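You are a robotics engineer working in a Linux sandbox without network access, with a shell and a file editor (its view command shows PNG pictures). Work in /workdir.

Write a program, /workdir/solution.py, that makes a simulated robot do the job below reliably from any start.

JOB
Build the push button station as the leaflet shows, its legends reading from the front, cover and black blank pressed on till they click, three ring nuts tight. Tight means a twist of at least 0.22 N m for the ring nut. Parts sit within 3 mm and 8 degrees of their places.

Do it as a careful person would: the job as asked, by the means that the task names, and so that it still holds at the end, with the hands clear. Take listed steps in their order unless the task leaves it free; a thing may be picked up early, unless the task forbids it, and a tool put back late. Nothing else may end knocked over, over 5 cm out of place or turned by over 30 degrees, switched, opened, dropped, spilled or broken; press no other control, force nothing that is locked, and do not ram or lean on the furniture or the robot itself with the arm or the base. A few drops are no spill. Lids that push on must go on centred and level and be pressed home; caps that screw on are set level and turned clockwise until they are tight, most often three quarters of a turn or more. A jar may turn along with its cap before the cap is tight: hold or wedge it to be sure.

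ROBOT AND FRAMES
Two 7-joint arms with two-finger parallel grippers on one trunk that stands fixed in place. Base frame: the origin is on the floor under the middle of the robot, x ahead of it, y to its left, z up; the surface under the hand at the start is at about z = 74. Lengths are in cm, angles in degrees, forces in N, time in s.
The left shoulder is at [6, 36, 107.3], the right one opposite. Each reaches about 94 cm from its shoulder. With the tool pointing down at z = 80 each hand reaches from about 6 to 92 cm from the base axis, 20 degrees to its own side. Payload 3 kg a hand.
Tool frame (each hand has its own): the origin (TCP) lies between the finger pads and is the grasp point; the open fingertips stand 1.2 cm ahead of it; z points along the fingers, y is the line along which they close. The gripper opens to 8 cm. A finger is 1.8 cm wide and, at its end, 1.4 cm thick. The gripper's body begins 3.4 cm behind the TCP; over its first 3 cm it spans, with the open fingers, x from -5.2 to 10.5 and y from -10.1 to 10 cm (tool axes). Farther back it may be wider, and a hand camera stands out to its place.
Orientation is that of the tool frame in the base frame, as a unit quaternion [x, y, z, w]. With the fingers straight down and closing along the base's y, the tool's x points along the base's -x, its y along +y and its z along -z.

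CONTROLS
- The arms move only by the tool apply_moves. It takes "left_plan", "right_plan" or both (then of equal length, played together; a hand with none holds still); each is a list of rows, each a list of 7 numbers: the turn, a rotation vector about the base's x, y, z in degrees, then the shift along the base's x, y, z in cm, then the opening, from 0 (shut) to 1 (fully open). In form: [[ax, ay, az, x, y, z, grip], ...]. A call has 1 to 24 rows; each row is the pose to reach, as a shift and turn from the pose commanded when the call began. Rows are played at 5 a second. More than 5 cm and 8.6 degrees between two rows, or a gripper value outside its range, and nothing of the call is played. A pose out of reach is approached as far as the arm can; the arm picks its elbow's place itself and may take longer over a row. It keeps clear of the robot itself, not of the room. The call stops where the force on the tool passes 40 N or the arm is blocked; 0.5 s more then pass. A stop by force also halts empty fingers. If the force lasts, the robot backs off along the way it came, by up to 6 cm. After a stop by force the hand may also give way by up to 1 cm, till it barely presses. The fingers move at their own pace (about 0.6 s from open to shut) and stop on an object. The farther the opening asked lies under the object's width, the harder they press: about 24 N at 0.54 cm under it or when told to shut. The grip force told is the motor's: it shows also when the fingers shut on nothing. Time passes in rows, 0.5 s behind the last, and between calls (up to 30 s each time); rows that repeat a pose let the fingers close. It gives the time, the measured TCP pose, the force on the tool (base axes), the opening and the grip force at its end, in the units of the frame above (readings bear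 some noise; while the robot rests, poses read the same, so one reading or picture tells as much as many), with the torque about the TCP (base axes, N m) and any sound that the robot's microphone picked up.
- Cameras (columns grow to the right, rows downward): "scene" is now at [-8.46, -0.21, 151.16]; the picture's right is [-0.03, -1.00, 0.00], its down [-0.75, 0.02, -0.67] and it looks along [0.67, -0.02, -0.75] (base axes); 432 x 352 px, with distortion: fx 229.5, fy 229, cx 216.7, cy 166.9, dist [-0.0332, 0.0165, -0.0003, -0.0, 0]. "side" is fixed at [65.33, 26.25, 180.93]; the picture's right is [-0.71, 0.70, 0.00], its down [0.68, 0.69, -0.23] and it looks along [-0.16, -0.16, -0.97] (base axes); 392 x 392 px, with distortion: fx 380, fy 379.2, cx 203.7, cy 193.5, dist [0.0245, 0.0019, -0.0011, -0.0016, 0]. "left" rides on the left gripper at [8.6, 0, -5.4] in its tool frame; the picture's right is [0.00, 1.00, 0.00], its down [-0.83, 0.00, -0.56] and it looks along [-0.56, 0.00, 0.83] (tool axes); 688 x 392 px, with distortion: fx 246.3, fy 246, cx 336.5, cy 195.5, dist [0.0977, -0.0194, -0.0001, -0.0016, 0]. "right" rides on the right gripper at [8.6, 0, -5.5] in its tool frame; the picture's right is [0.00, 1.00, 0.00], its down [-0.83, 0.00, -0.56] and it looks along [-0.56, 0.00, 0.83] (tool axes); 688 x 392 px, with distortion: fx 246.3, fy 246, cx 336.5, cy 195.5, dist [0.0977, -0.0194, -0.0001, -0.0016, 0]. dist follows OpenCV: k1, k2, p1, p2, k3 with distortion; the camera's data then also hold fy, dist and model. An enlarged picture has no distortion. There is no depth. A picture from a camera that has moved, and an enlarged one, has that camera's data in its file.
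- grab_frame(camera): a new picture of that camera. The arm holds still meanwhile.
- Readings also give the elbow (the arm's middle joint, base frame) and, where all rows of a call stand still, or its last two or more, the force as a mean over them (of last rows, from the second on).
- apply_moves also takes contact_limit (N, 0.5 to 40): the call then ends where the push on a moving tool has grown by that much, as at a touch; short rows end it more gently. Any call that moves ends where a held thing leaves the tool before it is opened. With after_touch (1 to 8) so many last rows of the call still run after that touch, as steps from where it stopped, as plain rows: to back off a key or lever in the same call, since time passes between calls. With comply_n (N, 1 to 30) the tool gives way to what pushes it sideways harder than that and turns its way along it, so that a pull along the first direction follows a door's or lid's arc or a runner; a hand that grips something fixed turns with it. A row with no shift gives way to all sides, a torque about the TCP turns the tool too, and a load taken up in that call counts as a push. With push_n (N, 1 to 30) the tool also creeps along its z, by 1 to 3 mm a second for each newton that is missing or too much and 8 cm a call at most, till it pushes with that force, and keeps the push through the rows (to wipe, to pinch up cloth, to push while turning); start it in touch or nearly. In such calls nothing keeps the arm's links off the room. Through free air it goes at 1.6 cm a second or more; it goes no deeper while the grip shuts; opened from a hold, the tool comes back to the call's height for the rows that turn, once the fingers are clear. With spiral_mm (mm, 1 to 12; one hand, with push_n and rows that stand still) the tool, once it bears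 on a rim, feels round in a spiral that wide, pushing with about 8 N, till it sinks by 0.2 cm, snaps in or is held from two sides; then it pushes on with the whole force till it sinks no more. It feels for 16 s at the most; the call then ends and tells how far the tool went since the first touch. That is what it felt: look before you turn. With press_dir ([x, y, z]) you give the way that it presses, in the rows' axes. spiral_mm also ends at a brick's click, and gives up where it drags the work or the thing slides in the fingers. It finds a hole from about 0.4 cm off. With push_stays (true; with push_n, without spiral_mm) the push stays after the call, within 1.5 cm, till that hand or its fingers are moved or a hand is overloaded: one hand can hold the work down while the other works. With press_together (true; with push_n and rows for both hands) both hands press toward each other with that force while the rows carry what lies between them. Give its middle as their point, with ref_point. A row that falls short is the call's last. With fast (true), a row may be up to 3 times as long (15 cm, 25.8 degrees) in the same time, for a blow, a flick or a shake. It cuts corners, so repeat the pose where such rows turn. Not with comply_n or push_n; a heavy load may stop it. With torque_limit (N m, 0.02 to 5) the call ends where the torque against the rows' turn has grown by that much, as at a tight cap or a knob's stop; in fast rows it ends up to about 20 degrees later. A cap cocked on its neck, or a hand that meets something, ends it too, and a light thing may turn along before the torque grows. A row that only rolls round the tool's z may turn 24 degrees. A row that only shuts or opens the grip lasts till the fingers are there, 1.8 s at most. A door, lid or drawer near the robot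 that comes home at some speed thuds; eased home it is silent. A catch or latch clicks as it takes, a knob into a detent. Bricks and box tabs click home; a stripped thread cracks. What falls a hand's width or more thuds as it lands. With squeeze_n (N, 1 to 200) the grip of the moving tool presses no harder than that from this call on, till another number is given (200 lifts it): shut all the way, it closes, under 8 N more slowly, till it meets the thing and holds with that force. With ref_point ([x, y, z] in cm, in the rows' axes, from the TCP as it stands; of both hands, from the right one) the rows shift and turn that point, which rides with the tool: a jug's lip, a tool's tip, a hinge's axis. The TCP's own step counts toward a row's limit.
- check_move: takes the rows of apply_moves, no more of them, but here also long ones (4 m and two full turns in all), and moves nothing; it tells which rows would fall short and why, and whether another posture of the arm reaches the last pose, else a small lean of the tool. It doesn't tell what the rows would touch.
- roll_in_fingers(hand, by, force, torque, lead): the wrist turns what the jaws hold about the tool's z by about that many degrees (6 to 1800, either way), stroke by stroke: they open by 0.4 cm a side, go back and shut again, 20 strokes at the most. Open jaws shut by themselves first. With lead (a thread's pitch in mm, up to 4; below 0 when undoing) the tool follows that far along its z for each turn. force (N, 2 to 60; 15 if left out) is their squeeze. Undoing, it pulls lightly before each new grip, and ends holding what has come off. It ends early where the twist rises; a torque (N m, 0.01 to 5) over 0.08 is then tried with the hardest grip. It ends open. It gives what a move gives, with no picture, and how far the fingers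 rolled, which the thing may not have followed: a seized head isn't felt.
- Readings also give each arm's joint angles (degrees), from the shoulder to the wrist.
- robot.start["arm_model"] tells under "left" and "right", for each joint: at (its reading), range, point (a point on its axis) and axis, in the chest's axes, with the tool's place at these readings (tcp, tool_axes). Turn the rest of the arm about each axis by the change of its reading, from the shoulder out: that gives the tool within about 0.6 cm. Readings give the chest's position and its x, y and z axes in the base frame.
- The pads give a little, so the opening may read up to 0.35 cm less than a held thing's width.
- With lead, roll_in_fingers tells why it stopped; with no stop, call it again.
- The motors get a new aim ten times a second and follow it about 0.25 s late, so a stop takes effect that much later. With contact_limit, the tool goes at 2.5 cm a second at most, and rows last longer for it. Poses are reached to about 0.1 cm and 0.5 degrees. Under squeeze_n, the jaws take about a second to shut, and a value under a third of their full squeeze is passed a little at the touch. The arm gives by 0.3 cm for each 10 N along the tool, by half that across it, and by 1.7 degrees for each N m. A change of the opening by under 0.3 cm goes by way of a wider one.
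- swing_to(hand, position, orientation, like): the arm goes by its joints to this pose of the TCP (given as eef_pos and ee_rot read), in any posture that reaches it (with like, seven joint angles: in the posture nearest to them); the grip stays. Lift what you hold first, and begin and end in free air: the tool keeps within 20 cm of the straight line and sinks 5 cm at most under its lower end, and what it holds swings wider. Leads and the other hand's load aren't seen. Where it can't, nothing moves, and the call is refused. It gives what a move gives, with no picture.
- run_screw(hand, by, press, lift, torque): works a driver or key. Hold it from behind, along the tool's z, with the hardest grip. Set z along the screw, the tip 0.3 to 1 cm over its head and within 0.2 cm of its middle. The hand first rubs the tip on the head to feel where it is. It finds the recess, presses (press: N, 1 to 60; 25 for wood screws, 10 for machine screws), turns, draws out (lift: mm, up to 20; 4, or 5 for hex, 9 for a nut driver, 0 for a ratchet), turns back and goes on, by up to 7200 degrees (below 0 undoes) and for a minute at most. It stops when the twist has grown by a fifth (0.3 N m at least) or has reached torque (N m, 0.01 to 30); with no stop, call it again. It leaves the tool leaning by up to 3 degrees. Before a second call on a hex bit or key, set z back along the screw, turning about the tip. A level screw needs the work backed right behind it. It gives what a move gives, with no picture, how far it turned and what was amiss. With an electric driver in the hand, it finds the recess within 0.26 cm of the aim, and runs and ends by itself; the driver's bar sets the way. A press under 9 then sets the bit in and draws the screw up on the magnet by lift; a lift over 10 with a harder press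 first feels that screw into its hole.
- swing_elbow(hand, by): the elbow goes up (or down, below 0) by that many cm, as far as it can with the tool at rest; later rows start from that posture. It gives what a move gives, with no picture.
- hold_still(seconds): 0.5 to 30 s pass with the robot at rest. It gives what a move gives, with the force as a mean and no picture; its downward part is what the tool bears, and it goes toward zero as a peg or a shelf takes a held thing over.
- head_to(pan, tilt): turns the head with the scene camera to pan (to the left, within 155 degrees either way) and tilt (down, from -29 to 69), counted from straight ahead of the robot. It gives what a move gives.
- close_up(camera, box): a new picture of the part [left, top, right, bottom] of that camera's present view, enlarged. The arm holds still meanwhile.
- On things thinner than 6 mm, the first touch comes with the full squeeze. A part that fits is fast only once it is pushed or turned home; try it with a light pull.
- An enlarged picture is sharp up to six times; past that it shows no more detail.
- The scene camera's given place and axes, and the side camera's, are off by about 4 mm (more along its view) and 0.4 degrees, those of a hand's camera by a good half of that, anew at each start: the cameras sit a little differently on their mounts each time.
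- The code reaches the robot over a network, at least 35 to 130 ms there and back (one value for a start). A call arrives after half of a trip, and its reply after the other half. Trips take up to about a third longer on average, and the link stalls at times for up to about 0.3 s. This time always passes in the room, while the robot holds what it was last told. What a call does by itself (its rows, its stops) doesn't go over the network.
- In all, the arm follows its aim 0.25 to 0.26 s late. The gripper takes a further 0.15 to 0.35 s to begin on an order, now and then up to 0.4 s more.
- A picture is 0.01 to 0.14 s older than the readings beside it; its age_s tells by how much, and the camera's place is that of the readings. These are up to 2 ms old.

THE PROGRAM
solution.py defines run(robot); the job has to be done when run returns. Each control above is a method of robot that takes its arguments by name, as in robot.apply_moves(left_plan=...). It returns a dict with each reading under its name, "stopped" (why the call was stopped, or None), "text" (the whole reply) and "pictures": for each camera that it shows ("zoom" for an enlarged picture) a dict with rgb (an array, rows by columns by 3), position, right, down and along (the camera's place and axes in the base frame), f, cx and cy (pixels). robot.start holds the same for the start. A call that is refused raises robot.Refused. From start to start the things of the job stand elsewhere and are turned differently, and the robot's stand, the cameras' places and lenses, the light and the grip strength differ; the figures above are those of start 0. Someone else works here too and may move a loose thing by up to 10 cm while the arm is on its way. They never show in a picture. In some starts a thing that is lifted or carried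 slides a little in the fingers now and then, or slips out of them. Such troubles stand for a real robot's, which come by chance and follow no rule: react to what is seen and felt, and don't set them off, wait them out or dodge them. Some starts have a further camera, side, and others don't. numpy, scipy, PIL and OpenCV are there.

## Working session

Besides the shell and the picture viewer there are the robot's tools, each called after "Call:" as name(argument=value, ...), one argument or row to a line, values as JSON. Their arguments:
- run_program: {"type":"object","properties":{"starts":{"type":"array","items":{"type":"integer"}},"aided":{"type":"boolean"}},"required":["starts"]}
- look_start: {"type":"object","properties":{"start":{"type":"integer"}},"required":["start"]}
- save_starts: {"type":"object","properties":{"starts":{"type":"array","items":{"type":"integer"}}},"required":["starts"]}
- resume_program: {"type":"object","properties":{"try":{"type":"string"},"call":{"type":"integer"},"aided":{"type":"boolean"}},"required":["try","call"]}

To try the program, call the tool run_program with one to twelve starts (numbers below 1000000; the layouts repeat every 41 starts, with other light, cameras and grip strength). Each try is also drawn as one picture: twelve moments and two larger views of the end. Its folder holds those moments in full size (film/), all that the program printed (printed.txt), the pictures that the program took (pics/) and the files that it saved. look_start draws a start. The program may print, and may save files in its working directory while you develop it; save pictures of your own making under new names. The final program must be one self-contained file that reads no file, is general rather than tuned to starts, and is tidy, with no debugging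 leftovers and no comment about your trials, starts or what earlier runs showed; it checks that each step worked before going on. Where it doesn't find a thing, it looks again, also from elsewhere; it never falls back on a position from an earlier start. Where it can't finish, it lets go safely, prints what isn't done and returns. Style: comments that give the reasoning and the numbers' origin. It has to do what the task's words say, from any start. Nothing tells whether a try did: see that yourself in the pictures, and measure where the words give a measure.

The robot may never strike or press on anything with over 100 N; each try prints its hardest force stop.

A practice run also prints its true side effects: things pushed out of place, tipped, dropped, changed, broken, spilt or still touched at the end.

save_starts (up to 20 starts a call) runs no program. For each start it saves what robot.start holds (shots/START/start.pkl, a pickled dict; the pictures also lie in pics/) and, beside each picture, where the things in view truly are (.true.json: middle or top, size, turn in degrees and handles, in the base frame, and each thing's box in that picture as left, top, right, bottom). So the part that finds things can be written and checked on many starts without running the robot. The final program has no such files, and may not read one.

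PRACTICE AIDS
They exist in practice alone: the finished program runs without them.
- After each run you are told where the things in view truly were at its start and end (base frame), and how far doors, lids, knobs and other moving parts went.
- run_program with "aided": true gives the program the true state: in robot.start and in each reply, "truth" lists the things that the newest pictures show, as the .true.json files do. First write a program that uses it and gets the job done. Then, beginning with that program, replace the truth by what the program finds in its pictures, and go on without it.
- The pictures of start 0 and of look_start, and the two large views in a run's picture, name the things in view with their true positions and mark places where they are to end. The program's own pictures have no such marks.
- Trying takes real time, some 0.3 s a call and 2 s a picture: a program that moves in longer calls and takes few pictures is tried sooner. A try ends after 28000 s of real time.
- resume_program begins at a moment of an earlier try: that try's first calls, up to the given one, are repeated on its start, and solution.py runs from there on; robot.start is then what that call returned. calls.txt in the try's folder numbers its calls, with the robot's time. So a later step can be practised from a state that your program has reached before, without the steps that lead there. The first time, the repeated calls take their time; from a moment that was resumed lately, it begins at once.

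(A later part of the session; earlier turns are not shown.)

```bash
cd /workdir && sed -n 1,330p src/h_job.py
```

```text
# ---------------------------------------------------------------- the job

# goal: the part's pose, or None to turn it over. turn: that in its seat, or None for a stop on the way.
Plan = namedtuple('Plan', 'arm grasp width goal turn')

CAUGHT = ('cover', 'blank')         # held by catches, which take at about 5 N
FASTENED = (*CAUGHT, 'nut')
TIGHT, FIRM = 0.25, 0.31            # least and wanted twist: 0.22 is asked for, and the sensor errs by 0.02
GENTLE = 10                         # a squeeze under which the fingers slip over a nut's corners at about 0.2 N m


def off_the_board(tools):
    """These poses, raised till the fingertips clear the board, and a price for how far the part then falls."""
    drop = np.maximum(BOARD + 0.1 - fingers(6).lowest(tools), 0)
    tools = at(tools, tools[..., :3, 3] + drop[..., None] * (0, 0, 1))
    return tools, np.where((drop < 1.2) & (HAND.lowest(tools) > BOARD + 0.4), 4 * drop, np.inf)


class Job(Cell):
    def __init__(self, robot):
        super().__init__(robot)
        self.missed = []            # tool poses at which a grasp has failed
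        self.lain = []              # places from which a lying operator could not be stood up
        self.setbacks = Counter()

    def prepare(self):
        view = self.survey()
        surveyed = self.places.get('box')
        for arm in self.arms:
            self.persist(self.calibrate, arm)
        if surveyed is not None and gap(surveyed, self.places['box'])[0] < 3:
            self.head_error = (surveyed - self.places['box'])[:3, 3] * (1, 1, 0)
            for name in self.places.keys() - {'box'}:
                self.places[name] = pose(-self.head_error) @ self.places[name]
            view.camera = pose(-self.head_error) @ view.camera
            self.map_bench(view)

    @property
    def missing(self):
        return [name for name in SEATS if name not in self.built]

    def persist(self, step, *subject):
        """Tries a step till it works, or its subject has had a dozen setbacks."""
        while True:
            try:
                return step(*subject)
            except MISHAPS as setback:
                print('Setback:', setback)
                self.strayed |= SEATS.keys() & subject
                self.setbacks[subject] += 1
                self.free_hands()
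                if self.setbacks[subject] >= 12:
                    raise
            if 'box' in self.places:
                with suppress(*MISHAPS):
                    self.recheck()

    def free_hands(self):
        """Puts a held part down, at a free spot or else right under the hand, and draws the hands back."""
        for arm in self.arms:
            for _ in range(3):
                with suppress(*MISHAPS):
                    if arm.held and arm.contortion > 100:
                        self.straighten(arm, at(DOWN, (45, 20 * arm.sign, OVER_ALL + 16)))
                    if arm.held:
                        self.put_down(arm)
            if arm.held:
                with suppress(Setback):
                    T = arm.tool @ arm.in_hand
                    self.set_down(arm, raised(T, BOARD - SHAPES[arm.held].lowest(T)))
            while arm.lost:
                name, T = arm.lost.popitem()
                self.places[name] = at(upright(T), (*T[:2, 3], BOARD))
            if not arm.opening:
                arm.open(arm.width + 1)
            if fingers(8).lowest(arm.tool) < OVER_ALL:
                arm.follow(arm.route(arm.tool, raised(backed(arm.tool, 3), 3), step=1), contact_limit=15)

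    def fit(self, name):
        """Brings a part to its seat, by way of the board if no one grasp suits both places."""
        for _ in range(5):
            looker, views = self.locate(name)
            kind = SHAPES[name].kind
            if not self.on_seat(name, 1):
                self.engaged.discard(name)
            if kind not in FASTENED and self.on_seat(name, 0.3) and self.sits(name, looker):
                return
            # Operators in doubt come first, as soon as this part is off the station.
            hinders = self.suspects and not self.on_seat(name, 1)
            if hinders and not self.touches_station(name):
                return self.take_back(self.suspects)
            self.see_neighbours(name, views[0])
            shun = self.places['box'][:3, 3] if hinders else None
            if not (plan := self.choose(name, looker, shun)):
                # This brings the arms back to a plain posture, and shows the room that the built parts have left.
                self.map_bench(self.head_view())
                plan = self.choose(name, looker, shun)
            if not plan:
                self.make_room(name)
                continue
            stays = name in self.engaged or kind in FASTENED and self.on_seat(name, 0.3)
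            self.grip(name, plan, views)
            if plan.turn is not None:
                if not stays:
                    self.insert(name, plan)
                self.fasten(name, plan.arm)
                if not self.sits(name, plan.arm):
                    raise Setback(f'the {name} does not sit in its seat')
                return
            if plan.goal is None:
                self.strayed.add(name)
                self.put_down(self.hand_over(plan.arm))
            else:
                self.lain += [self.places[name][:3, 3]] * int(tilt(plan.goal) > 60)
                self.put_down(plan.arm, plan.goal)
        raise Setback(f'the {name} gets no nearer to its seat')

    def touches_station(self, name):
        points = apply(inv(self.places['box']) @ self.places[name], SHAPES[name].points)
        return station_shape(self.built).distance(points).min() < 0.5

    def take_back(self, names):
        """Counts these parts as loose again, so that they are looked at from all sides."""
        self.places.update({name: self.seat(name) for name in names})
        self.built = tuple(name for name in self.built if name not in names)
        self.strayed, self.suspects = self.strayed | names, self.suspects - names

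    def make_room(self, name):
        """For a part that no hand can get at: moves the nearest loose one away, else drags it into the open."""
        T = self.places[name]
        away = {other: SHAPES[other].distance(apply(inv(self.places[other]) @ T, SHAPES[name].middle))
                for other in self.places.keys() & SEATS.keys() - self.engaged - {name}}
        for other in sorted(away, key=away.get):
            if away[other] < (10 if SHAPES[other].kind == 'operator' else 5):
                looker, views = self.locate(other)
                if (plan := self.choose(other, looker, T[:3, 3])) and plan.goal is not None:
                    self.grip(other, plan, views)
                    return self.put_down(plan.arm, plan.goal)
        if BOX.distance(apply(inv(self.places['box']), (*apply(T, SHAPES[name].middle)[:2], BOARD + 0.3))) < 0:
            raise Setback(f'found no way to take the {name} off the station')
        return self.drag(name)

    # ------------------------------------------------------------ planning

    def choose(self, name, looker, shun=None):
        """The arm, grasp and goal that cost least and that the robot says it can reach, if any.

        With a place to shun, the part is only to be moved away from there.
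        """
        shape, T = SHAPES[name], self.places[name]
        how, exact = HANDLING[shape.kind], grasps(shape)
        turns = spin(np.arange(how.turns) * 360 / how.turns)
        seats = self.seat(name) @ turns
        # At the seat the camera best looks across the box.
        at_seat = (np.where(tilt(exact.poses @ DOWN) < how.slant + 1, 0, np.inf)[:, None]
                   + 1.5 * abs((turns @ exact.poses[:, None])[..., 1, 0]))
        picks = self.picks(name, exact, looker)
        if name in self.engaged:
            return self.best_plan(name, exact, picks, seats, at_seat, how.stop + 0.3, turns)
        # A grasp that has failed before, or reaches into the clutter, is worse than a stop on the way.
        fair = min(prices.min() for prices in picks.values()) + 12
        direct = {arm: np.where(prices < fair, prices, np.inf) for arm, prices in picks.items()}
        if shun is None and (plan := self.best_plan(name, exact, direct, seats, at_seat, how.stop + 0.3, turns)):
            return plan
        stops, costs = self.stops(name, T, shun)
        costs = costs + self.onward(name, exact, stops, [at_seat + arm.effort(seats @ exact.poses[:, None])
                                                         for arm in self.arms])
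        plan = self.best_plan(name, exact, picks, stops, costs[None], 0.3)
        if not plan:
            # A pinch is too weak to stand an operator up, so that one is only laid elsewhere.
            rough, costs = pinches(shape), costs + 25 * (tilt(stops) < 60)
            picks = self.picks(name, rough, looker)
            plan = self.best_plan(name, rough, picks, stops, costs[None], 0.3)
            if not plan and tilt(T) > 100:
                plan = self.best_plan(name, rough, picks, raised(T, 3)[None], np.zeros((1, 1)), 0)
                return plan and plan._replace(goal=None)
        return plan

    def onward(self, name, holds, stops, at_seat):
        """A stop is as good as the next step from it: to the seat (at_seat: each arm's prices), or onto the foot."""
        tools, points, best = stops @ holds.poses[:, None], self.obstacles(name), np.full(len(stops), 30.0)
        for arm, seated in zip(self.arms, at_seat):
            then = np.minimum(seated.min(1), np.where(tilt(holds.poses @ DOWN) < 56, 12, np.inf))
            prices = arm.effort(tools) + (holds.prices + then)[:, None]
            prices[HAND.lowest(tools) < BOARD + 0.4] = np.inf
            ways, prices = prices.argmin(0), prices.min(0)
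            # To stand a part up, the hand leans far over it and needs much room.
            for j in np.flatnonzero((tilt(stops) > 60) & (prices < best)):
                prices[j] += self.crowding(arm, tools[ways[j], j], holds.widths[ways[j]] + 1.2, points)
            best = np.minimum(best, prices)
        return best

    def picks(self, name, holds, looker):
        """For each arm, the price of taking the part in each of these ways."""
        shape, T = SHAPES[name], self.places[name]
        tools, points, floor = T @ holds.poses, self.obstacles(name), min(shape.lowest(T), BOARD)
        possible = (HAND.lowest(tools) > BOARD) & (fingers(6).lowest(tools) > floor - 0.5) & (tilt(tools @ DOWN) < 75)
        picks = {}
        for arm in self.arms:
            prices = holds.prices + np.maximum(arm.effort(tools), arm.effort(backed(tools, 5))) + (arm is not looker)
            picks[arm], usable = np.full(len(prices), np.inf), np.flatnonzero(possible & (prices < np.inf))
            for k in usable[np.argsort(prices[usable])]:
                misses = sum(np.less(gap(tools[k], miss), (1.2, 25)).all() for miss in self.missed)
                if misses < 2 and (picks[arm] < np.inf).sum() < 100:
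                    crowding = self.crowding(arm, tools[k], holds.widths[k] + 1.2, points, floor)
                    picks[arm][k] = prices[k] + 15 * misses + crowding
        return picks

    def best_plan(self, name, holds, picks, goals, costs, height, turns=None):
        """costs: for each hold and goal. height: at which over its goal the part is let go."""
        points, options = self.obstacles(name), []
        for arm in self.arms:
            usable = np.flatnonzero(picks[arm] < np.inf)
            tools, drop = off_the_board(raised(goals @ holds.poses[usable, None], height))
            total = (picks[arm][:, None] + costs)[usable] + drop + arm.effort(raised(tools, 3))
            options += [(total[k, j], arm, usable[k], j, tools[k, j])
                        for k in range(len(usable)) for j in np.argsort(total[k])[:12]]
        options = [(cost + self.crowding(arm, place, holds.widths[k] + 1, points), arm, k, j, place)
                   for cost, arm, k, j, place in cheapest(options, 300)]
        refusals = Counter()
        for _, arm, k, j, place in cheapest(options, 300):
            pick = self.places[name] @ holds.poses[k]
            if refusals[arm, k] < 2 and refusals.total() < 40:
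                if self.reaches(arm, raised(pick, 7), pick, raised(pick, 7), raised(place, 5), place):
                    return Plan(arm, holds.poses[k], holds.widths[k], goals[j], None if turns is None else turns[j])
                refusals[arm, k] += 1
        return None

    def stops(self, name, T, shun=None):
        """Poses on the bare board in which the part, now at T, can be let go, and a price for each."""
        shape = SHAPES[name]
        ways = [(np.eye(4), 0)] + [(pose(turn=np.multiply(axis, angle)), 1 + angle / 10)
                                   for angle in HANDLING[shape.kind].tilts
                                   for axis in ((1, 0, 0), (-1, 0, 0), (0, 1, 0), (0, -1, 0))]
        if shape.kind == 'operator' and tilt(T) > 30:
            # One that can't be stood up from where it lies is first laid where there is room.
            ways += [(pose(turn=(0, 90, 0)) @ spin(angle), 8) for angle in (0, 90, 180, 270)]
        spots = PLAN[::5, ::5][(self.vacant & self.bench)[::5, ::5]]
        spots = (pose(np.c_[spots, np.zeros(len(spots))])[:, None] @ spin(np.arange(0, 360, 30))).reshape(-1, 4, 4)
        near, found = spatial.cKDTree(np.r_[self.obstacles(name), self.clutter][:, :2]), []
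        for attitude, price in ways:
            poses = raised(spots @ attitude, BOARD - shape.lowest(attitude))
            foot = apply(poses, shape.points[::len(shape.points) // 30 + 1])
            room = near.query(foot[..., :2], distance_upper_bound=8)[0].min(1)
            # The cover is so long that an end of it may have to stand out over the board's edge.
            overhang = 1 - on_plan(self.vacant, foot).mean(1)
            clear = on_plan(self.vacant | self.bench & ~self.board, foot).all(1) & (overhang < 0.3) & (room > 2)
            costs = price + norm(poses[:, :2, 3] - T[:2, 3], axis=1) / 15 + np.maximum(6 - room, 0) + 20 * overhang
            for place in [shun] * (shun is not None) + self.lain * int(tilt(attitude) > 60):
                costs += np.maximum(16 - norm(poses[:, :2, 3] - place[:2], axis=1), 0)
            usable = np.flatnonzero(clear)[np.argsort(costs[clear])[:150 if price else 400]]
            found.append((poses[usable], costs[usable]))
        return map(np.concatenate, zip(*found))

    def nearest_stop(self, arm):
        """Where to put the held part down; at worst where it lay."""
        points = self.obstacles()
        stops, costs = self.stops(arm.held, arm.tool @ arm.in_hand)
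        tools, drop = off_the_board(raised(stops @ inv(arm.in_hand), 0.3))
        costs = costs + drop + arm.effort(tools) + abs(arm.roll(tools) - arm.roll(arm.tool)) / 60
        options = [(cost + self.crowding(arm, T, arm.width + 1, points), T, stop)
                   for cost, T, stop in cheapest(zip(costs, tools, stops), 100)]
        in_reach = (stop for _, T, stop in cheapest(options, 20) if arm.can_follow(raised(T, 3), T))
        return next(in_reach, self.places[arm.held])

    # ------------------------------------------------------------ taking and putting down

    def grip(self, name, plan, views):
        arm, shape, T = plan.arm, SHAPES[name], self.places[name]
        arm.opening = plan.width + 1.2
        self.travel(arm, backed(T @ plan.grasp, 6.5))
        view = arm.picture(apply(T, shape.corners))
        views = [*views, view]
        self.attend(name, *views)
        self.missed.append(T @ plan.grasp)
        if len(visible_edges(shape, T, view)) > 40 and measure(shape, T, [view], (0.3, 0.3, 0.3, 3, 3, 4))[1] < SEEN:
            raise Setback(f'the {name} is hidden, or no longer where it was')
        # Most likely it stands level: on the table, on the board, on rails or in its seat.
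        levels = [TABLE, BOARD, BOARD + RAILS.get(shape.kind, 0)] + [self.seat(name)[2, 3]] * int(self.on_seat(name, 1))
        level = at(upright(T), (*T[:2, 3], min(levels, key=lambda z: abs(z - T[2, 3]))))
        likely = level, (0.3, 0.3, 0.005, 0.01, 0.01, 4)
        if not np.less(gap(T, level), (0.6, 8)).all():
            likely = T, (0.1, 0.1, 0.1, 2, 2, 2)
        T, _ = best_fit(shape, [T], views, likely, (0.3, 0.3, 0.3, 4, 4, 4))
        self.places[name], tool = T, T @ plan.grasp
        if resolved(shape, T, views) is not T:
            raise Setback(f'the {name} does not lie as it seemed to')
        arm.move(backed(tool, 3.5))
        if arm.feel(tool, 0.4, 4) > 0.25:
            raise Setback(f'a finger met something on the way to the {name}')
        arm.settle(tool, 0.08)
        if fingers(8).lowest(tool) < shape.lowest(T) + 0.1 < BOARD + 0.3:
            # A plate flat on the bench is thinner than the camera's error, so the bench is felt for.
            arm.feel(raised(tool, -0.4), 0.06, 2)
        self.take(name, arm, inv(plan.grasp), plan.width)
        # It is held as it was seen, except that the fingers centre it.
        centred = arm.in_hand[1, 3]
        arm.in_hand = inv(arm.tool) @ T
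        arm.in_hand[1, 3] = centred
        self.missed.pop()

    def take(self, name, arm, in_hand, width):
        arm.shut()
        if not max(width - 0.45, 0.08) < arm.width < width + 0.3:
            raise Setback(f'the fingers shut to {arm.width:.1f} cm on the {name}')
        arm.held, arm.in_hand = name, in_hand

    def lift(self, arm):
        if arm.feel(raised(arm.tool, 2.5), 0.5, 8) > 0.3:
            name = arm.held
            self.missed.append(arm.tool)
            self.let_go(arm, 0.6)
            raise Setback(f'the {name} is caught on something')

    def hand_over(self, giver):
        """Passes an upturned part to the other hand, which can hold it the right way up; gives that arm."""
        name, taker, holds = giver.held, self.arms[giver is self.arms[0]], grasps(SHAPES[giver.held])
        own = np.r_[fingers(round(giver.width, 1)).fine_skin[:, :3], HAND.points]
        takes = [(price, G, width) for G, width, price in zip(giver.in_hand @ holds.poses, holds.widths, holds.prices)
                 if G[2, 2] < -0.6 and all(part.distance(apply(inv(G), own)).min() > 0.15
                                           for part in (HAND, fingers(width), fingers(width + 1.2)))]
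        # The hands meet side on, high enough for their bodies to clear all that stands on the bench.
        meetings = [pose((x, 0, OVER_ALL + 12)) @ spin(yaw) @ pose(turn=(-lean * giver.sign, 0, 0)) @ DOWN @ spin(roll)
                    for x, yaw, lean, roll in product((45, 55), (-20, 0, 20), (75, 90), range(0, 360, 45))]
        options = [(price + giver.effort(T) + taker.effort(T @ G), T, G, width)
                   for T in meetings for price, G, width in takes]
        self.lift(giver)
        for _, T, G, width in cheapest(options, 40):
            if self.reaches(giver, T) and taker.can_follow(backed(T @ G, 12)):
```

```bash
cd /workdir && sed -n '331,$p' src/h_job.py
```

```text
                break
        else:
            raise Setback(f'the hands cannot meet to turn the {name} over')
        self.travel(giver, T)
        taker.opening = width + 1.2
        self.travel(taker, backed(giver.tool @ G, 12))
        taker.move(backed(giver.tool @ G, 3))
        if taker.feel(giver.tool @ G, 0.4, 4) > 0.25:
            raise Setback(f'a finger met something on the way to the {name}')
        taker.settle(giver.tool @ G, 0.08)
        self.take(name, taker, inv(G) @ giver.in_hand, width)
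        self.let_go(giver, 0.6)
        for arm in (giver, taker):
            arm.follow(arm.route(arm.tool, backed(arm.tool, 9)))
        self.park(giver)
        return taker

    def touch(self, name, point):
        """Sets the fingertips down on this point of a part, from whichever side has room; gives the arm."""
        turned = attitudes((-20, 0, 20, 35, 50))[2]
        tools = at(turned, point - 1.2 * turned[:, :3, 2])
        tools[:, 2, 3] += point[2] + 0.3 - fingers(0.5).lowest(tools)
        for arm in self.arms:
            arm.opening = 0.5
        options = [(cost, arm, T) for arm in self.arms for cost, T in zip(arm.effort(tools), tools)]
        arm, T = self.go_over(options, 0.5, 3, name)
        arm.feel(raised(T, 0.4), 0.5, 3)
        arm.settle(raised(T, 0.4), 0.08)
        arm.feel(raised(T, -0.9), 0.12, 3)
        return arm

    def drag(self, name):
        """Slides a part out into the open under the fingertips: rubber grips it better than the board does."""
        shape, T = SHAPES[name], self.places[name]
        points, near = apply(T, shape.points), spatial.cKDTree(self.obstacles(name)[:, :2])

        def openness(shift):
            gaps = np.minimum(near.query((points + shift)[:, :2])[0], 4)
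            return gaps.min() + gaps.mean() + 2 * on_plan(self.vacant, T[:3, 3] + shift)

        ways = spin(np.arange(0, 360, 15))[:, :3, 0]
        way = max(ways, key=lambda way: sum(openness(far * way) for far in range(1, 8)))
        arm = self.touch(name, np.r_[apply(T, shape.middle)[:2], points[:, 2].max()])
        arm.play(arm.route(arm.tool, pose(6 * way) @ arm.tool, step=0.4), push_n=4, press_dir=[0, 0, -1],
                 contact_limit=15)
        self.places[name] = pose(6 * way) @ T
        arm.move(raised(arm.tool, 4), step=1)

    def see_held(self, arm, view):
        """Measures the part in the fingers. It can slide along the pads and turn about their axis."""
        shape, T = SHAPES[arm.held], view.tool @ arm.in_hand
        view.blockers = view.hand[:1] + self.things()
        turn = 2.5 if shape.kind == 'operator' else 0.5         # a round barrel has no flats to line it up
        slid = [raised(T, -by) for by in ((0.3, 1.4) if shape.kind == 'operator' else (0.3,))]
        likely = T, (0.1, 0.04, 0.015, 0.2, 0.2, turn)
        T, quality = best_fit(shape, slid, [view], likely, (0.4, 0.05, 0.4, 1, 6, turn), view.tool)
        if quality < 1.7 * SEEN:
            raise Setback(f'the {arm.held} is not to be made out in the fingers')
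        arm.in_hand, view.hand[1] = inv(view.tool) @ T, (shape, T)

    def put_down(self, arm, goal=None):
        goal = self.nearest_stop(arm) if goal is None else goal
        self.lift(arm)
        self.carry(arm, raised(goal @ inv(arm.in_hand), 2.5))
        self.set_down(arm, goal)

    def set_down(self, arm, goal):
        """Lowers the part till it touches, at the goal or on the table beside the board, and lets go."""
        arm.feel(raised(goal @ inv(arm.in_hand), -1.2), 0.25, 3)
        T = arm.tool @ arm.in_hand
        self.places[arm.held] = T if tilt(T) > 60 else at(upright(T), (*T[:2, 3], BOARD))
        self.let_go(arm, 0.6)

    def let_go(self, arm, by):
        arm.open(arm.width + 0.1 + 2 * by)
        arm.follow(arm.route(arm.tool, backed(arm.tool, 3.5), step=0.7))
        arm.move(backed(arm.tool, 3), rest=3)

    # ------------------------------------------------------------ fitting

    def aim(self, name, plan):
        """The tool's pose with the part in its seat. Both are measured in one picture, so its errors cancel."""
        arm, kind, corners = plan.arm, SHAPES[name].kind, SHAPES[name].corners
        # The cover would hide the box, so it is looked at from beside it.
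        side = np.sign((inv(self.seat(name)) @ self.places[name])[0, 3])
        offset = pose((9 * side * (kind == 'cover'), 0, HANDLING[kind].hover))
        for _ in range(4):
            hover = self.seat(name) @ offset @ plan.turn @ inv(arm.in_hand)
            self.carry(arm, hover)
            view = arm.picture(np.r_[apply(arm.tool @ arm.in_hand, corners), apply(self.seat(name), corners)])
            self.see_held(arm, view)
            if not self.see_station(view):
                self.locate('box', [arm])
            elif gap(hover, self.seat(name) @ offset @ plan.turn @ inv(arm.in_hand))[0] < 1:
                break
        else:
            raise Setback('the station is not to be seen from over it')
        seat = self.seat(name)
        if kind in ('plate', 'nut'):
            # An operator has 0.13 cm of play, twice that of the part that goes over its barrel.
            operator = name.replace(kind, 'operator')
            self.attend(operator, view)
            T, quality = measure(SHAPES[operator], self.seat(operator), [view], (0.08, 0.08, 0.02, 0.3, 0.3, 0.01))
            if quality > SEEN:
                seat = pose((apply(T, (0, 0, 5.8)) - self.seat(operator)[:3, 3]) * (1, 1, 0)) @ seat
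        return seat @ plan.turn @ inv(arm.in_hand)

    def lower(self, arm, goal, how):
        """Feels the part down into its close fit; true if it went in."""
        arm.move(at(goal, (*goal[:2, 3], arm.tool[2, 3])))
        if arm.feel(raised(goal, how.entry + 0.3), 0.4, 4) > 0.3:
            return False
        arm.settle(raised(goal, how.entry + 0.3), 0.03)
        bottom = raised(goal, how.stop - 0.15)
        arm.feel(bottom, 0.12, 4)
        # Caught on the rim, it mostly slides in under a light push. A spiral would drag a part that has.
        for options in ({}, dict(spiral_mm=2)):
            if arm.tool[2, 3] - bottom[2, 3] > 0.55:
                arm.press(5, **options)
        return arm.tool[2, 3] - bottom[2, 3] < 0.55

    def insert(self, name, plan):
        arm, how = plan.arm, HANDLING[SHAPES[name].kind]
        self.lift(arm)
        for _ in range(3):
            goal = self.aim(name, plan)
            if self.lower(arm, goal, how):
                self.places[name] = goal @ arm.in_hand
                return
            arm.move(raised(arm.tool, how.entry + 1.5), step=0.8)
        raise Setback(f'the {name} does not go in')

    def fasten(self, name, arm):
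        """Screws or presses the part home, if it is one of those, and lets go."""
        kind = SHAPES[name].kind
        if kind == 'nut':
            arm.press(4)
            self.engaged.add(name)
            self.screw(name, arm)
        for force in {'cover': (6, 12, 20), 'blank': (6,)}.get(kind, ()):
            if self.robot.catches <= CAUGHT.index(kind):
                arm.press(force, 10)
        if kind in CAUGHT and self.robot.catches > CAUGHT.index(kind):
            self.engaged.add(name)
        self.let_go(arm, 0.6 if kind == 'nut' else 0.35)

    def screw(self, name, arm):
        """Runs the held nut down in half turns, about three whole ones, and tightens it where the twist rises."""
        # Each new grip is on the nut's axis, with the fingertips 0.4 cm over the plate.
        axis = np.r_[(arm.tool @ arm.in_hand)[:2, 3], self.seat(name)[2, 3] + 1.62]
        arm.held = None
        for _ in range(14):
            # The thread's pitch is 0.15 cm. The tool sinks a little faster, so that it never pulls.
            angle = np.clip(100 - arm.wound, 5, 176)
            free = arm.turn(angle, 7.5, axis, 0.22 * angle / 360, squeeze_n=GENTLE, torque_limit=0.1)
            if (not free or arm.twist > 0.1) and self.tighten(arm, axis):
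                return
            arm.open(5.2)
            arm.roll_back(axis)
            arm.shut(GENTLE)
            if abs(arm.width - 3.8) > 0.45:
                raise Setback(f'the fingers shut to {arm.width:.1f} cm on the {name}')
        raise Setback(f'the {name} did not get tight')

    @staticmethod
    def tighten(arm, axis):
        """Turns a seated nut on with the full grip, till it is firm or forces the fingers open; true if it is tight.

        The twist grows by about 0.012 N m a degree. Single readings scatter by 0.05, so four are averaged.
        """
        arm.shut()
        twists, best = [0, 0, 0], 0
        while len(twists) < 30 and best < FIRM and arm.width < arm.span + 0.15:
            arm.turn(1.5, 1.5, axis)
            twists.append(arm.twist)
            best = max(best, np.mean(twists[-4:]))
        return best > TIGHT

    def latch(self):
        """Taps on the blank and the cover while a catch is open; lightly, as over 10 N can spring the blank's."""
        caught = [other for other in reversed(CAUGHT) if other in self.built]
        for force, other in product((6, 10) if 'blank' in caught else (6, 12, 20), caught):
            if self.robot.catches < len(caught):
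                arm = self.touch(other, apply(self.seat(other), (0, 0, SHAPES[other].corners[:, 2].max())))
                arm.press(force, 8)
                arm.move(raised(arm.tool, 4), step=0.7, rest=3)
        if self.robot.catches < len(caught):
            self.take_back({self.built[-1]} & {*CAUGHT})
            raise Setback(f'the {" or the ".join(caught)} has not clicked home')

    def sits(self, name, arm):
        """Looks whether the part sits in its seat. One view tells depth badly, so doubt calls for more."""
        shape, views = SHAPES[name], []
        turn = 20 if shape is NUT else 3
        for yaw in (None, 75, -75):
            if views:
                self.go_and_face([arm], self.seat(name)[:3, 3], 16, yaw_and_lean(views[0].tool)[0] + yaw)
            views.append(arm.picture(apply(self.seat(name), shape.corners + 5 * unit(shape.corners * (1, 1, 0)))))
            if not self.see_station(views[-1]):
                raise Setback('the station is not where it was')
            self.attend(name, views[-1])
            seated = at(upright(self.places[name]), self.seat(name)[:3, 3])
            likely = seated, (0.1, 0.1, 0.05, 0.5, 0.5, turn)
            T, quality = best_fit(shape, [seated], views, likely, (0.2, 0.2, 0.6, 6, 6, turn))
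            if quality > 1.5 * SEEN and gap(T, seated)[0] < 0.25 and tilt(T) < 4 and resolved(shape, T, views) is T:
                del self.places[name]
                self.built += (name,)
                self.strayed.discard(name)
                if name == 'cover':
                    self.suspects = set()
                return True
        self.places[name] = T
        return False


def run(robot):
    job = Job(robot)
    try:
        job.prepare()
        while job.missing:
            job.persist(job.fit, job.missing[0])
            job.persist(job.latch)
    except MISHAPS as reason:
        print('Gave up:', reason)
    for arm in job.arms:
        with suppress(*MISHAPS):
            job.park(arm)
    undone = job.missing + ['the click of each catch'] * (job.robot.catches < len(CAUGHT))
    print('Not done: ' + ', '.join(undone) if undone else 'The station is built.')
```

```bash
cd /workdir && cat src/z_dev.py; cat build.py; cat lg.sh
```

```text
# ================================================================ development harness (not in the final file)
import pickle as _pk, time as _tm, sys as _sys, traceback as _tb, os as _os
np.set_printoptions(precision=2, suppress=True, linewidth=200)
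_LOG = None; _S = dict(calls=0, t=0, views=0, truth=[], t0=0, fits=0)
def _log(*a): print(f"[{_S['calls']} {_S['t']:.0f}s]", *a, file=_LOG, flush=True)
def _p(T): return f"{T[:3,3]} h{heading(T):.1f} t{tilt(T):.1f}"
def _tp(T): y, l = yaw_and_lean(T); return f"{T[:3,3]} y{y:.1f} l{norm(l):.1f}"
class _Robot:
    def __init__(s, r): s._r = r; s.start = r.start; s.Refused = r.Refused
    def __getattr__(s, n):
        f = getattr(s._r, n)
        def g(**k):
            _S['calls'] += 1
            try: r = f(**k)
            except s.Refused as e:
                _log('REFUSED', n, str(e)[:300]); raise
            _S['t'] = r.get('t', _S['t'])
            if r.get('truth'): _S['truth'] = r['truth']
            if n == 'check_move' and 'every row' not in r['text']: _log('  check', r['text'][:200])
            if n == 'roll_in_fingers': _log('  roll', k['by'], r[k['hand'] + '_eef_pos'], {a: b for a, b in r.items() if not a.startswith(('left', 'right', 'chest', 'head', 'text', 'pictures', 'truth'))}, 'w', r[k['hand'] + '_gripper_width'])
            if n == 'roll_in_fingers' and 'come off' in r['text']: _log('  text', r['text'][:400].replace('\n', ' | '))
            if n not in ('apply_moves', 'roll_in_fingers') and r.get('heard'): _log('  heard in', n, r['heard'])
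            if n == 'swing_to': _log('  swing', k['hand'], r[k['hand'] + '_joint angles'], r['stopped'])
            if n == 'apply_moves':
                h = 'left' if 'left_plan' in k else 'right'
                o = {a: b for a, b in k.items() if not a.endswith('_plan')}
                T = pose(r[h + '_eef_pos'], Rotation.from_quat(r[h + '_ee_rot']).as_rotvec(degrees=True))
                ex = {a: b for a, b in r.items() if not a.startswith(('left', 'right', 'chest', 'head', 'stopped')) and a not in ('t', 'text', 'pictures', 'truth')}
                who = [f.name for f in _tb.extract_stack()[-9:-1] if f.name not in ('play', '_pl', 'call', 'follow', '<genexpr>', 'w', 'g')][-2:]
                _log(' ', '.'.join(who), h[0], len(k[h + '_plan']), o or '', _tp(T), 'F', r[h + '_wrist_force'], 'Tz', r[h + '_ft_torque'][2], 'w', r[h + '_gripper_width'], f"g{r[h + '_finger_force']}" if 'shut' in who or 'turn' in who else '', ('J ' + str([round(j) for j in r[h + '_joint angles']])) if 'travel' in who else '',
                     ('STOP ' + r['stopped'][11:].replace('the force on the tool changed by as much as was asked','contact').split('; the commanded')[0][:130]) if r['stopped'] else '', str(ex)[:200] if ex else '')
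            return r
        return g
_view_init = View.__init__
def _vi(self, picture, correction=np.eye(4)):
    _view_init(self, picture, correction); _S['views'] += 1; self.n = _S['views']; self.picture = picture; self.truth = _S['truth']
View.__init__ = _vi
def _name(shape):
    return next((n for n, s in SHAPES.items() if s is shape), 'station')
def _true(shape, T):
    c = apply(T, shape.middle); key = {'nut': 'ring nut', 'blank': 'blank', 'box': 'station box', 'cover': 'station cover'}.get(shape.kind, _name(shape).split()[0] + (' b' if shape.kind == 'operator' else ' l'))
    ts = [t for t in _S['truth'] if key in t['name'] and 'centre' in t]
    if not ts: return ''
    t = min(ts, key=lambda t: norm(np.array(t['centre']) - c))
    if shape.kind == 'box': c = apply(T, (0, 1, 1.9))
    return f"err {c - t['centre']} true y{t.get('yaw')} t{t.get('tilt')}"
def _save(view):
    if not getattr(view, 'saved', 0):
        view.saved = 1; cv2.imwrite(f'v{view.n:03d}.png', view.rgb[..., ::-1])
def _dump(what, shape, views, **k):
    _S['fits'] += 1
    for v in views: _save(v)
    def ref(s): return ('fingers', round(-2 * s.prisms[1].outline[:, 1].max(), 1)) if s.kind == 'hand' else _name(s)
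    rec = dict(k, what=what, i=_S['fits'], shape=_name(shape), built=_JOB.built, views=[dict(n=v.n, pic={a: b for a, b in v.picture.items() if a != 'rgb'}, camera=v.camera, tool=getattr(v, 'tool', None), blockers=[(ref(s), T) for s, T in v.blockers]) for v in views])
    if 'known' in rec: rec['known'] = [(ref(s), T) for s, T in rec['known']]
    _pk.dump(rec, _REC); _REC.flush()
    return _S['fits']
_measure, _sight, _align = measure, sight, align
def measure(shape, T, views, spread, axes=np.eye(4)):
    R, q = _measure(shape, T, views, spread, axes)
    if not _S.get('quiet'):
        i = _dump('measure', shape, views, T=T, spread=spread, axes=axes, R=R, q=q)
        d = inv(axes)[:3, :3]
        _log(f"  fit#{i} {_tb.extract_stack()[-2].name.replace('<genexpr>', 'wide')} {_name(shape)} v{[v.n for v in views]} q{q:.2f} d{d @ (apply(R, shape.middle) - apply(T, shape.middle))} r{d @ turn_between(T, R)} -> {_p(R)}", _true(shape, R))
    return R, q
def sight(shape, view, known=(), last=None, tries=5):
    _S['quiet'] = 1; f = _sight(shape, view, known, last, tries); _S['quiet'] = 0
    i = _dump('sight', shape, [view], known=list(known), last=last, found=f, R=f[0][1] if f else None)
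    _log(f"  sight#{i} {_name(shape)} v{view.n}", [round(float(s), 2) for s, _ in f], (_p(f[0][1]) + ' ' + _true(shape, f[0][1])) if f else '')
    return f
def align(shape, views, places, spread, **k):
    x, q = _align(shape, views, places, spread, **k)
    if len(spread) > 6:
        for v in views: _save(v)
        _log('  calib', [v.n for v in views], x, f'q{q:.2f}')
    return x, q
_hunt = Hunter.hunt
def _h(self, views, known, point, levels, starts):
    _S['quiet'] = 1; f = _hunt(self, views, known, point, levels, starts); _S['quiet'] = 0
    truth = {(t['name'], tuple(t['centre'])): t for v in views for t in v.truth if 'centre' in t}
    i = _dump('hunt', self.shape, views, known=list(known), point=point, levels=levels.astype(np.float16), starts=starts, found=f, R=f[0][1], truth=list(truth.values()))
    _log(f"  hunt#{i} {_name(self.shape)} v{[v.n for v in views]}", [round(float(s), 2) for s, _ in f], _p(f[0][1]), _true(self.shape, f[0][1]))
    return f
Hunter.hunt = _h
_leg = by_legend
def by_legend(shape, T, views):
    R = _leg(shape, T, views)
    if R is not T or tilt(T) > 90: _log('  legend: tilt', round(tilt(T)), '->', round(tilt(R)))
    return R
_ends = by_ends
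def by_ends(shape, T, views):
    R = _ends(shape, T, views)
    if R is not T: _log('  ENDS shift', (R - T)[:3, 3])
    return R
_play = Arm.play; _RNG = np.random.default_rng(); _DROPPED = set()
def _pl(self, path, **options):
    who = [f.name for f in _tb.extract_stack()]
    if DROP and self.held and 'insert' in who and self.held not in _DROPPED:
        lift = 'lift' in who; carry = 'carry' in who and 'aim' in who and len(path) > 8
        if carry: _DROPPED.add(self.held)
        if lift and _RNG.random() < DROP * .25 or carry and _RNG.random() < DROP * .75:
            _DROPPED.add(self.held)
            k = int(_RNG.integers(1, len(path))) if lift else int(_RNG.integers(len(path) - 3))
            plan = self.plan((list(path) + [path[-1]] * 4)[:min(k + 4, 24)])
            for row in plan[self.side + '_plan'][k:]: row[6] = min((self.width + 1) / 8, 1)
            _log('TEST DROP', self.held, 'lift' if lift else 'carry', k, len(path)); self.reading = self.robot.apply_moves(**plan); path = [self.tool] * 6; options = {}
    return _play(self, path, **options)
Arm.play = _pl
def _wrap(cls, n):
    f = getattr(cls, n)
    def w(self, *a, **k):
        _log(n.upper(), *[x if isinstance(x, str) else x.side if isinstance(x, Arm) else '' for x in a], f"(wall {_tm.time() - _S['t0']:.0f})")
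        if n == 'fit':
            _pk.dump(dict(places=self.places, built=self.built, clutter=self.clutter, vacant=self.vacant, bench=self.bench, board=self.board, rails=self.rails, strayed={s for s in self.strayed if isinstance(s, str)}, catches=self.robot.catches, engaged=self.engaged, head_error=self.head_error, arms=[(a_.correction, a_.opening, a_.mount, {**a_.lens, 'rgb': a_.lens['rgb'][..., :0]}) for a_ in self.arms]), open(f"state{_S['calls']}.pkl", 'wb'))
        try: r = f(self, *a, **k)
        except Exception as e:
            if not getattr(e, 'logged', 0):
                e.logged = 1; _log('SETBACK', type(e).__name__, e)
                if not isinstance(e, Setback): _log(_tb.format_exc()); print('ERROR', repr(e))
            raise
        if n == 'choose' and r: _log('  plan', r.arm.side, 'pick', _tp(self.places[a[0]] @ r.grasp), 'w', r.width, 'place', r.goal is not None and (_tp(r.goal @ r.grasp), round(tilt(r.goal))), 'FINAL' if r.turn is not None else 'STOPOVER')
        return r
    setattr(cls, n, w)
for _n in ('survey', 'calibrate', 'fit', 'locate', 'choose', 'make_room', 'grip', 'insert', 'put_down', 'fasten', 'sits', 'free_hands', 'hunt', 'drag', 'hand_over', 'touch', 'straighten', 'recheck', 'take_back'): _wrap(Job, _n)
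_pic = Arm.picture
def _picture(self, points=None):
    v = _pic(self, points); d = gap(v.tool, self.tool)
    if d[0] > 0.025: _log(f'  picture v{v.n} tool differs', (v.tool - self.tool)[:3, 3], f'{d[1]:.2f}')
    return v
Arm.picture = _picture
_job_init = Job.__init__
def _ji(self, robot):
    global _JOB
    _job_init(self, robot); _JOB = self
    if RESUME:
        st = _pk.loads(RESUME)
        for a_, (a_.correction, a_.opening, a_.mount, a_.lens) in zip(self.arms, st.pop('arms')): pass
        self.robot.catches = st.pop('catches'); self.__dict__.update(st); self.prepare = lambda: None
    fit = self.fit
    def fit2(name):
        if name in self.built: return
        if UNTIL and list(SEATS).index(name) >= UNTIL: raise KeyboardInterrupt
        return fit(name)
    self.fit = fit2
Job.__init__ = _ji
_run = run
def run(robot):
    global _LOG, _REC
    _LOG = open('log.txt', 'w'); _REC = open('fits.pkl', 'wb'); _S['t0'] = _tm.time()
    if RESUME:
        robot.start.setdefault('pictures', {}); robot.start.update({k: v for k, v in _pk.loads(START).items() if k not in robot.start})
        robot.start['pictures'] = _pk.loads(START)['pictures']
    try: _run(_Robot(robot))
    except KeyboardInterrupt: print('stopped as asked')
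    except Exception: _log(_tb.format_exc()); print(_tb.format_exc()[-600:])
    _log('END', f"wall {_tm.time() - _S['t0']:.0f}"); print('t', _S['t'], 'wall', round(_tm.time() - _S['t0']))
"""build.py [final] | [until=N] [resume=path] [exp=file] [drop=name:rows,...]"""
import sys,glob,pickle
a=dict(x.split('=') if '=' in x else (x,1) for x in sys.argv[1:])
src='\n'.join(open(f).read().rstrip('\n')+'\n' for f in sorted(glob.glob('/workdir/src/[a-y]_*.py')))
if 'final' not in a:
    res=st=None
    if 'resume' in a:
        res=open(a['resume'],'rb').read()
        s=pickle.load(open('/workdir/shots/0/start.pkl','rb'))
        st=pickle.dumps(dict(arm_model=s['arm_model'],pictures={k:{**v,'rgb':v['rgb'][...,:0]} for k,v in s['pictures'].items()}))
    src+=f"\nUNTIL={int(a.get('until',0))}\nDROP={float(a.get('drop',0))}\nRESUME={res!r}\nSTART={st!r}\n"+open('/workdir/src/z_dev.py').read()
    if 'exp' in a: src+='\n'+open(a['exp']).read()
open('/workdir/solution.py','w').write(src)
compile(src,'solution.py','exec'); print(len(src.splitlines()),'lines')
#!/bin/bash
# lg.sh run 'from pattern' [n] : part of a log
f=$(ls -d /workdir/runs/$1*| head -1)/log.txt; [ -d /workdir/runs/$1 ] && f=/workdir/runs/$1/log.txt
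awk -v p="$2" '$0~p{s=1} s' $f | sed 's/  */ /g; s/, /,/g; s/{.contact_limit.: /{c/' | cut -c1-${W:-200} | head -${3:-50}
```

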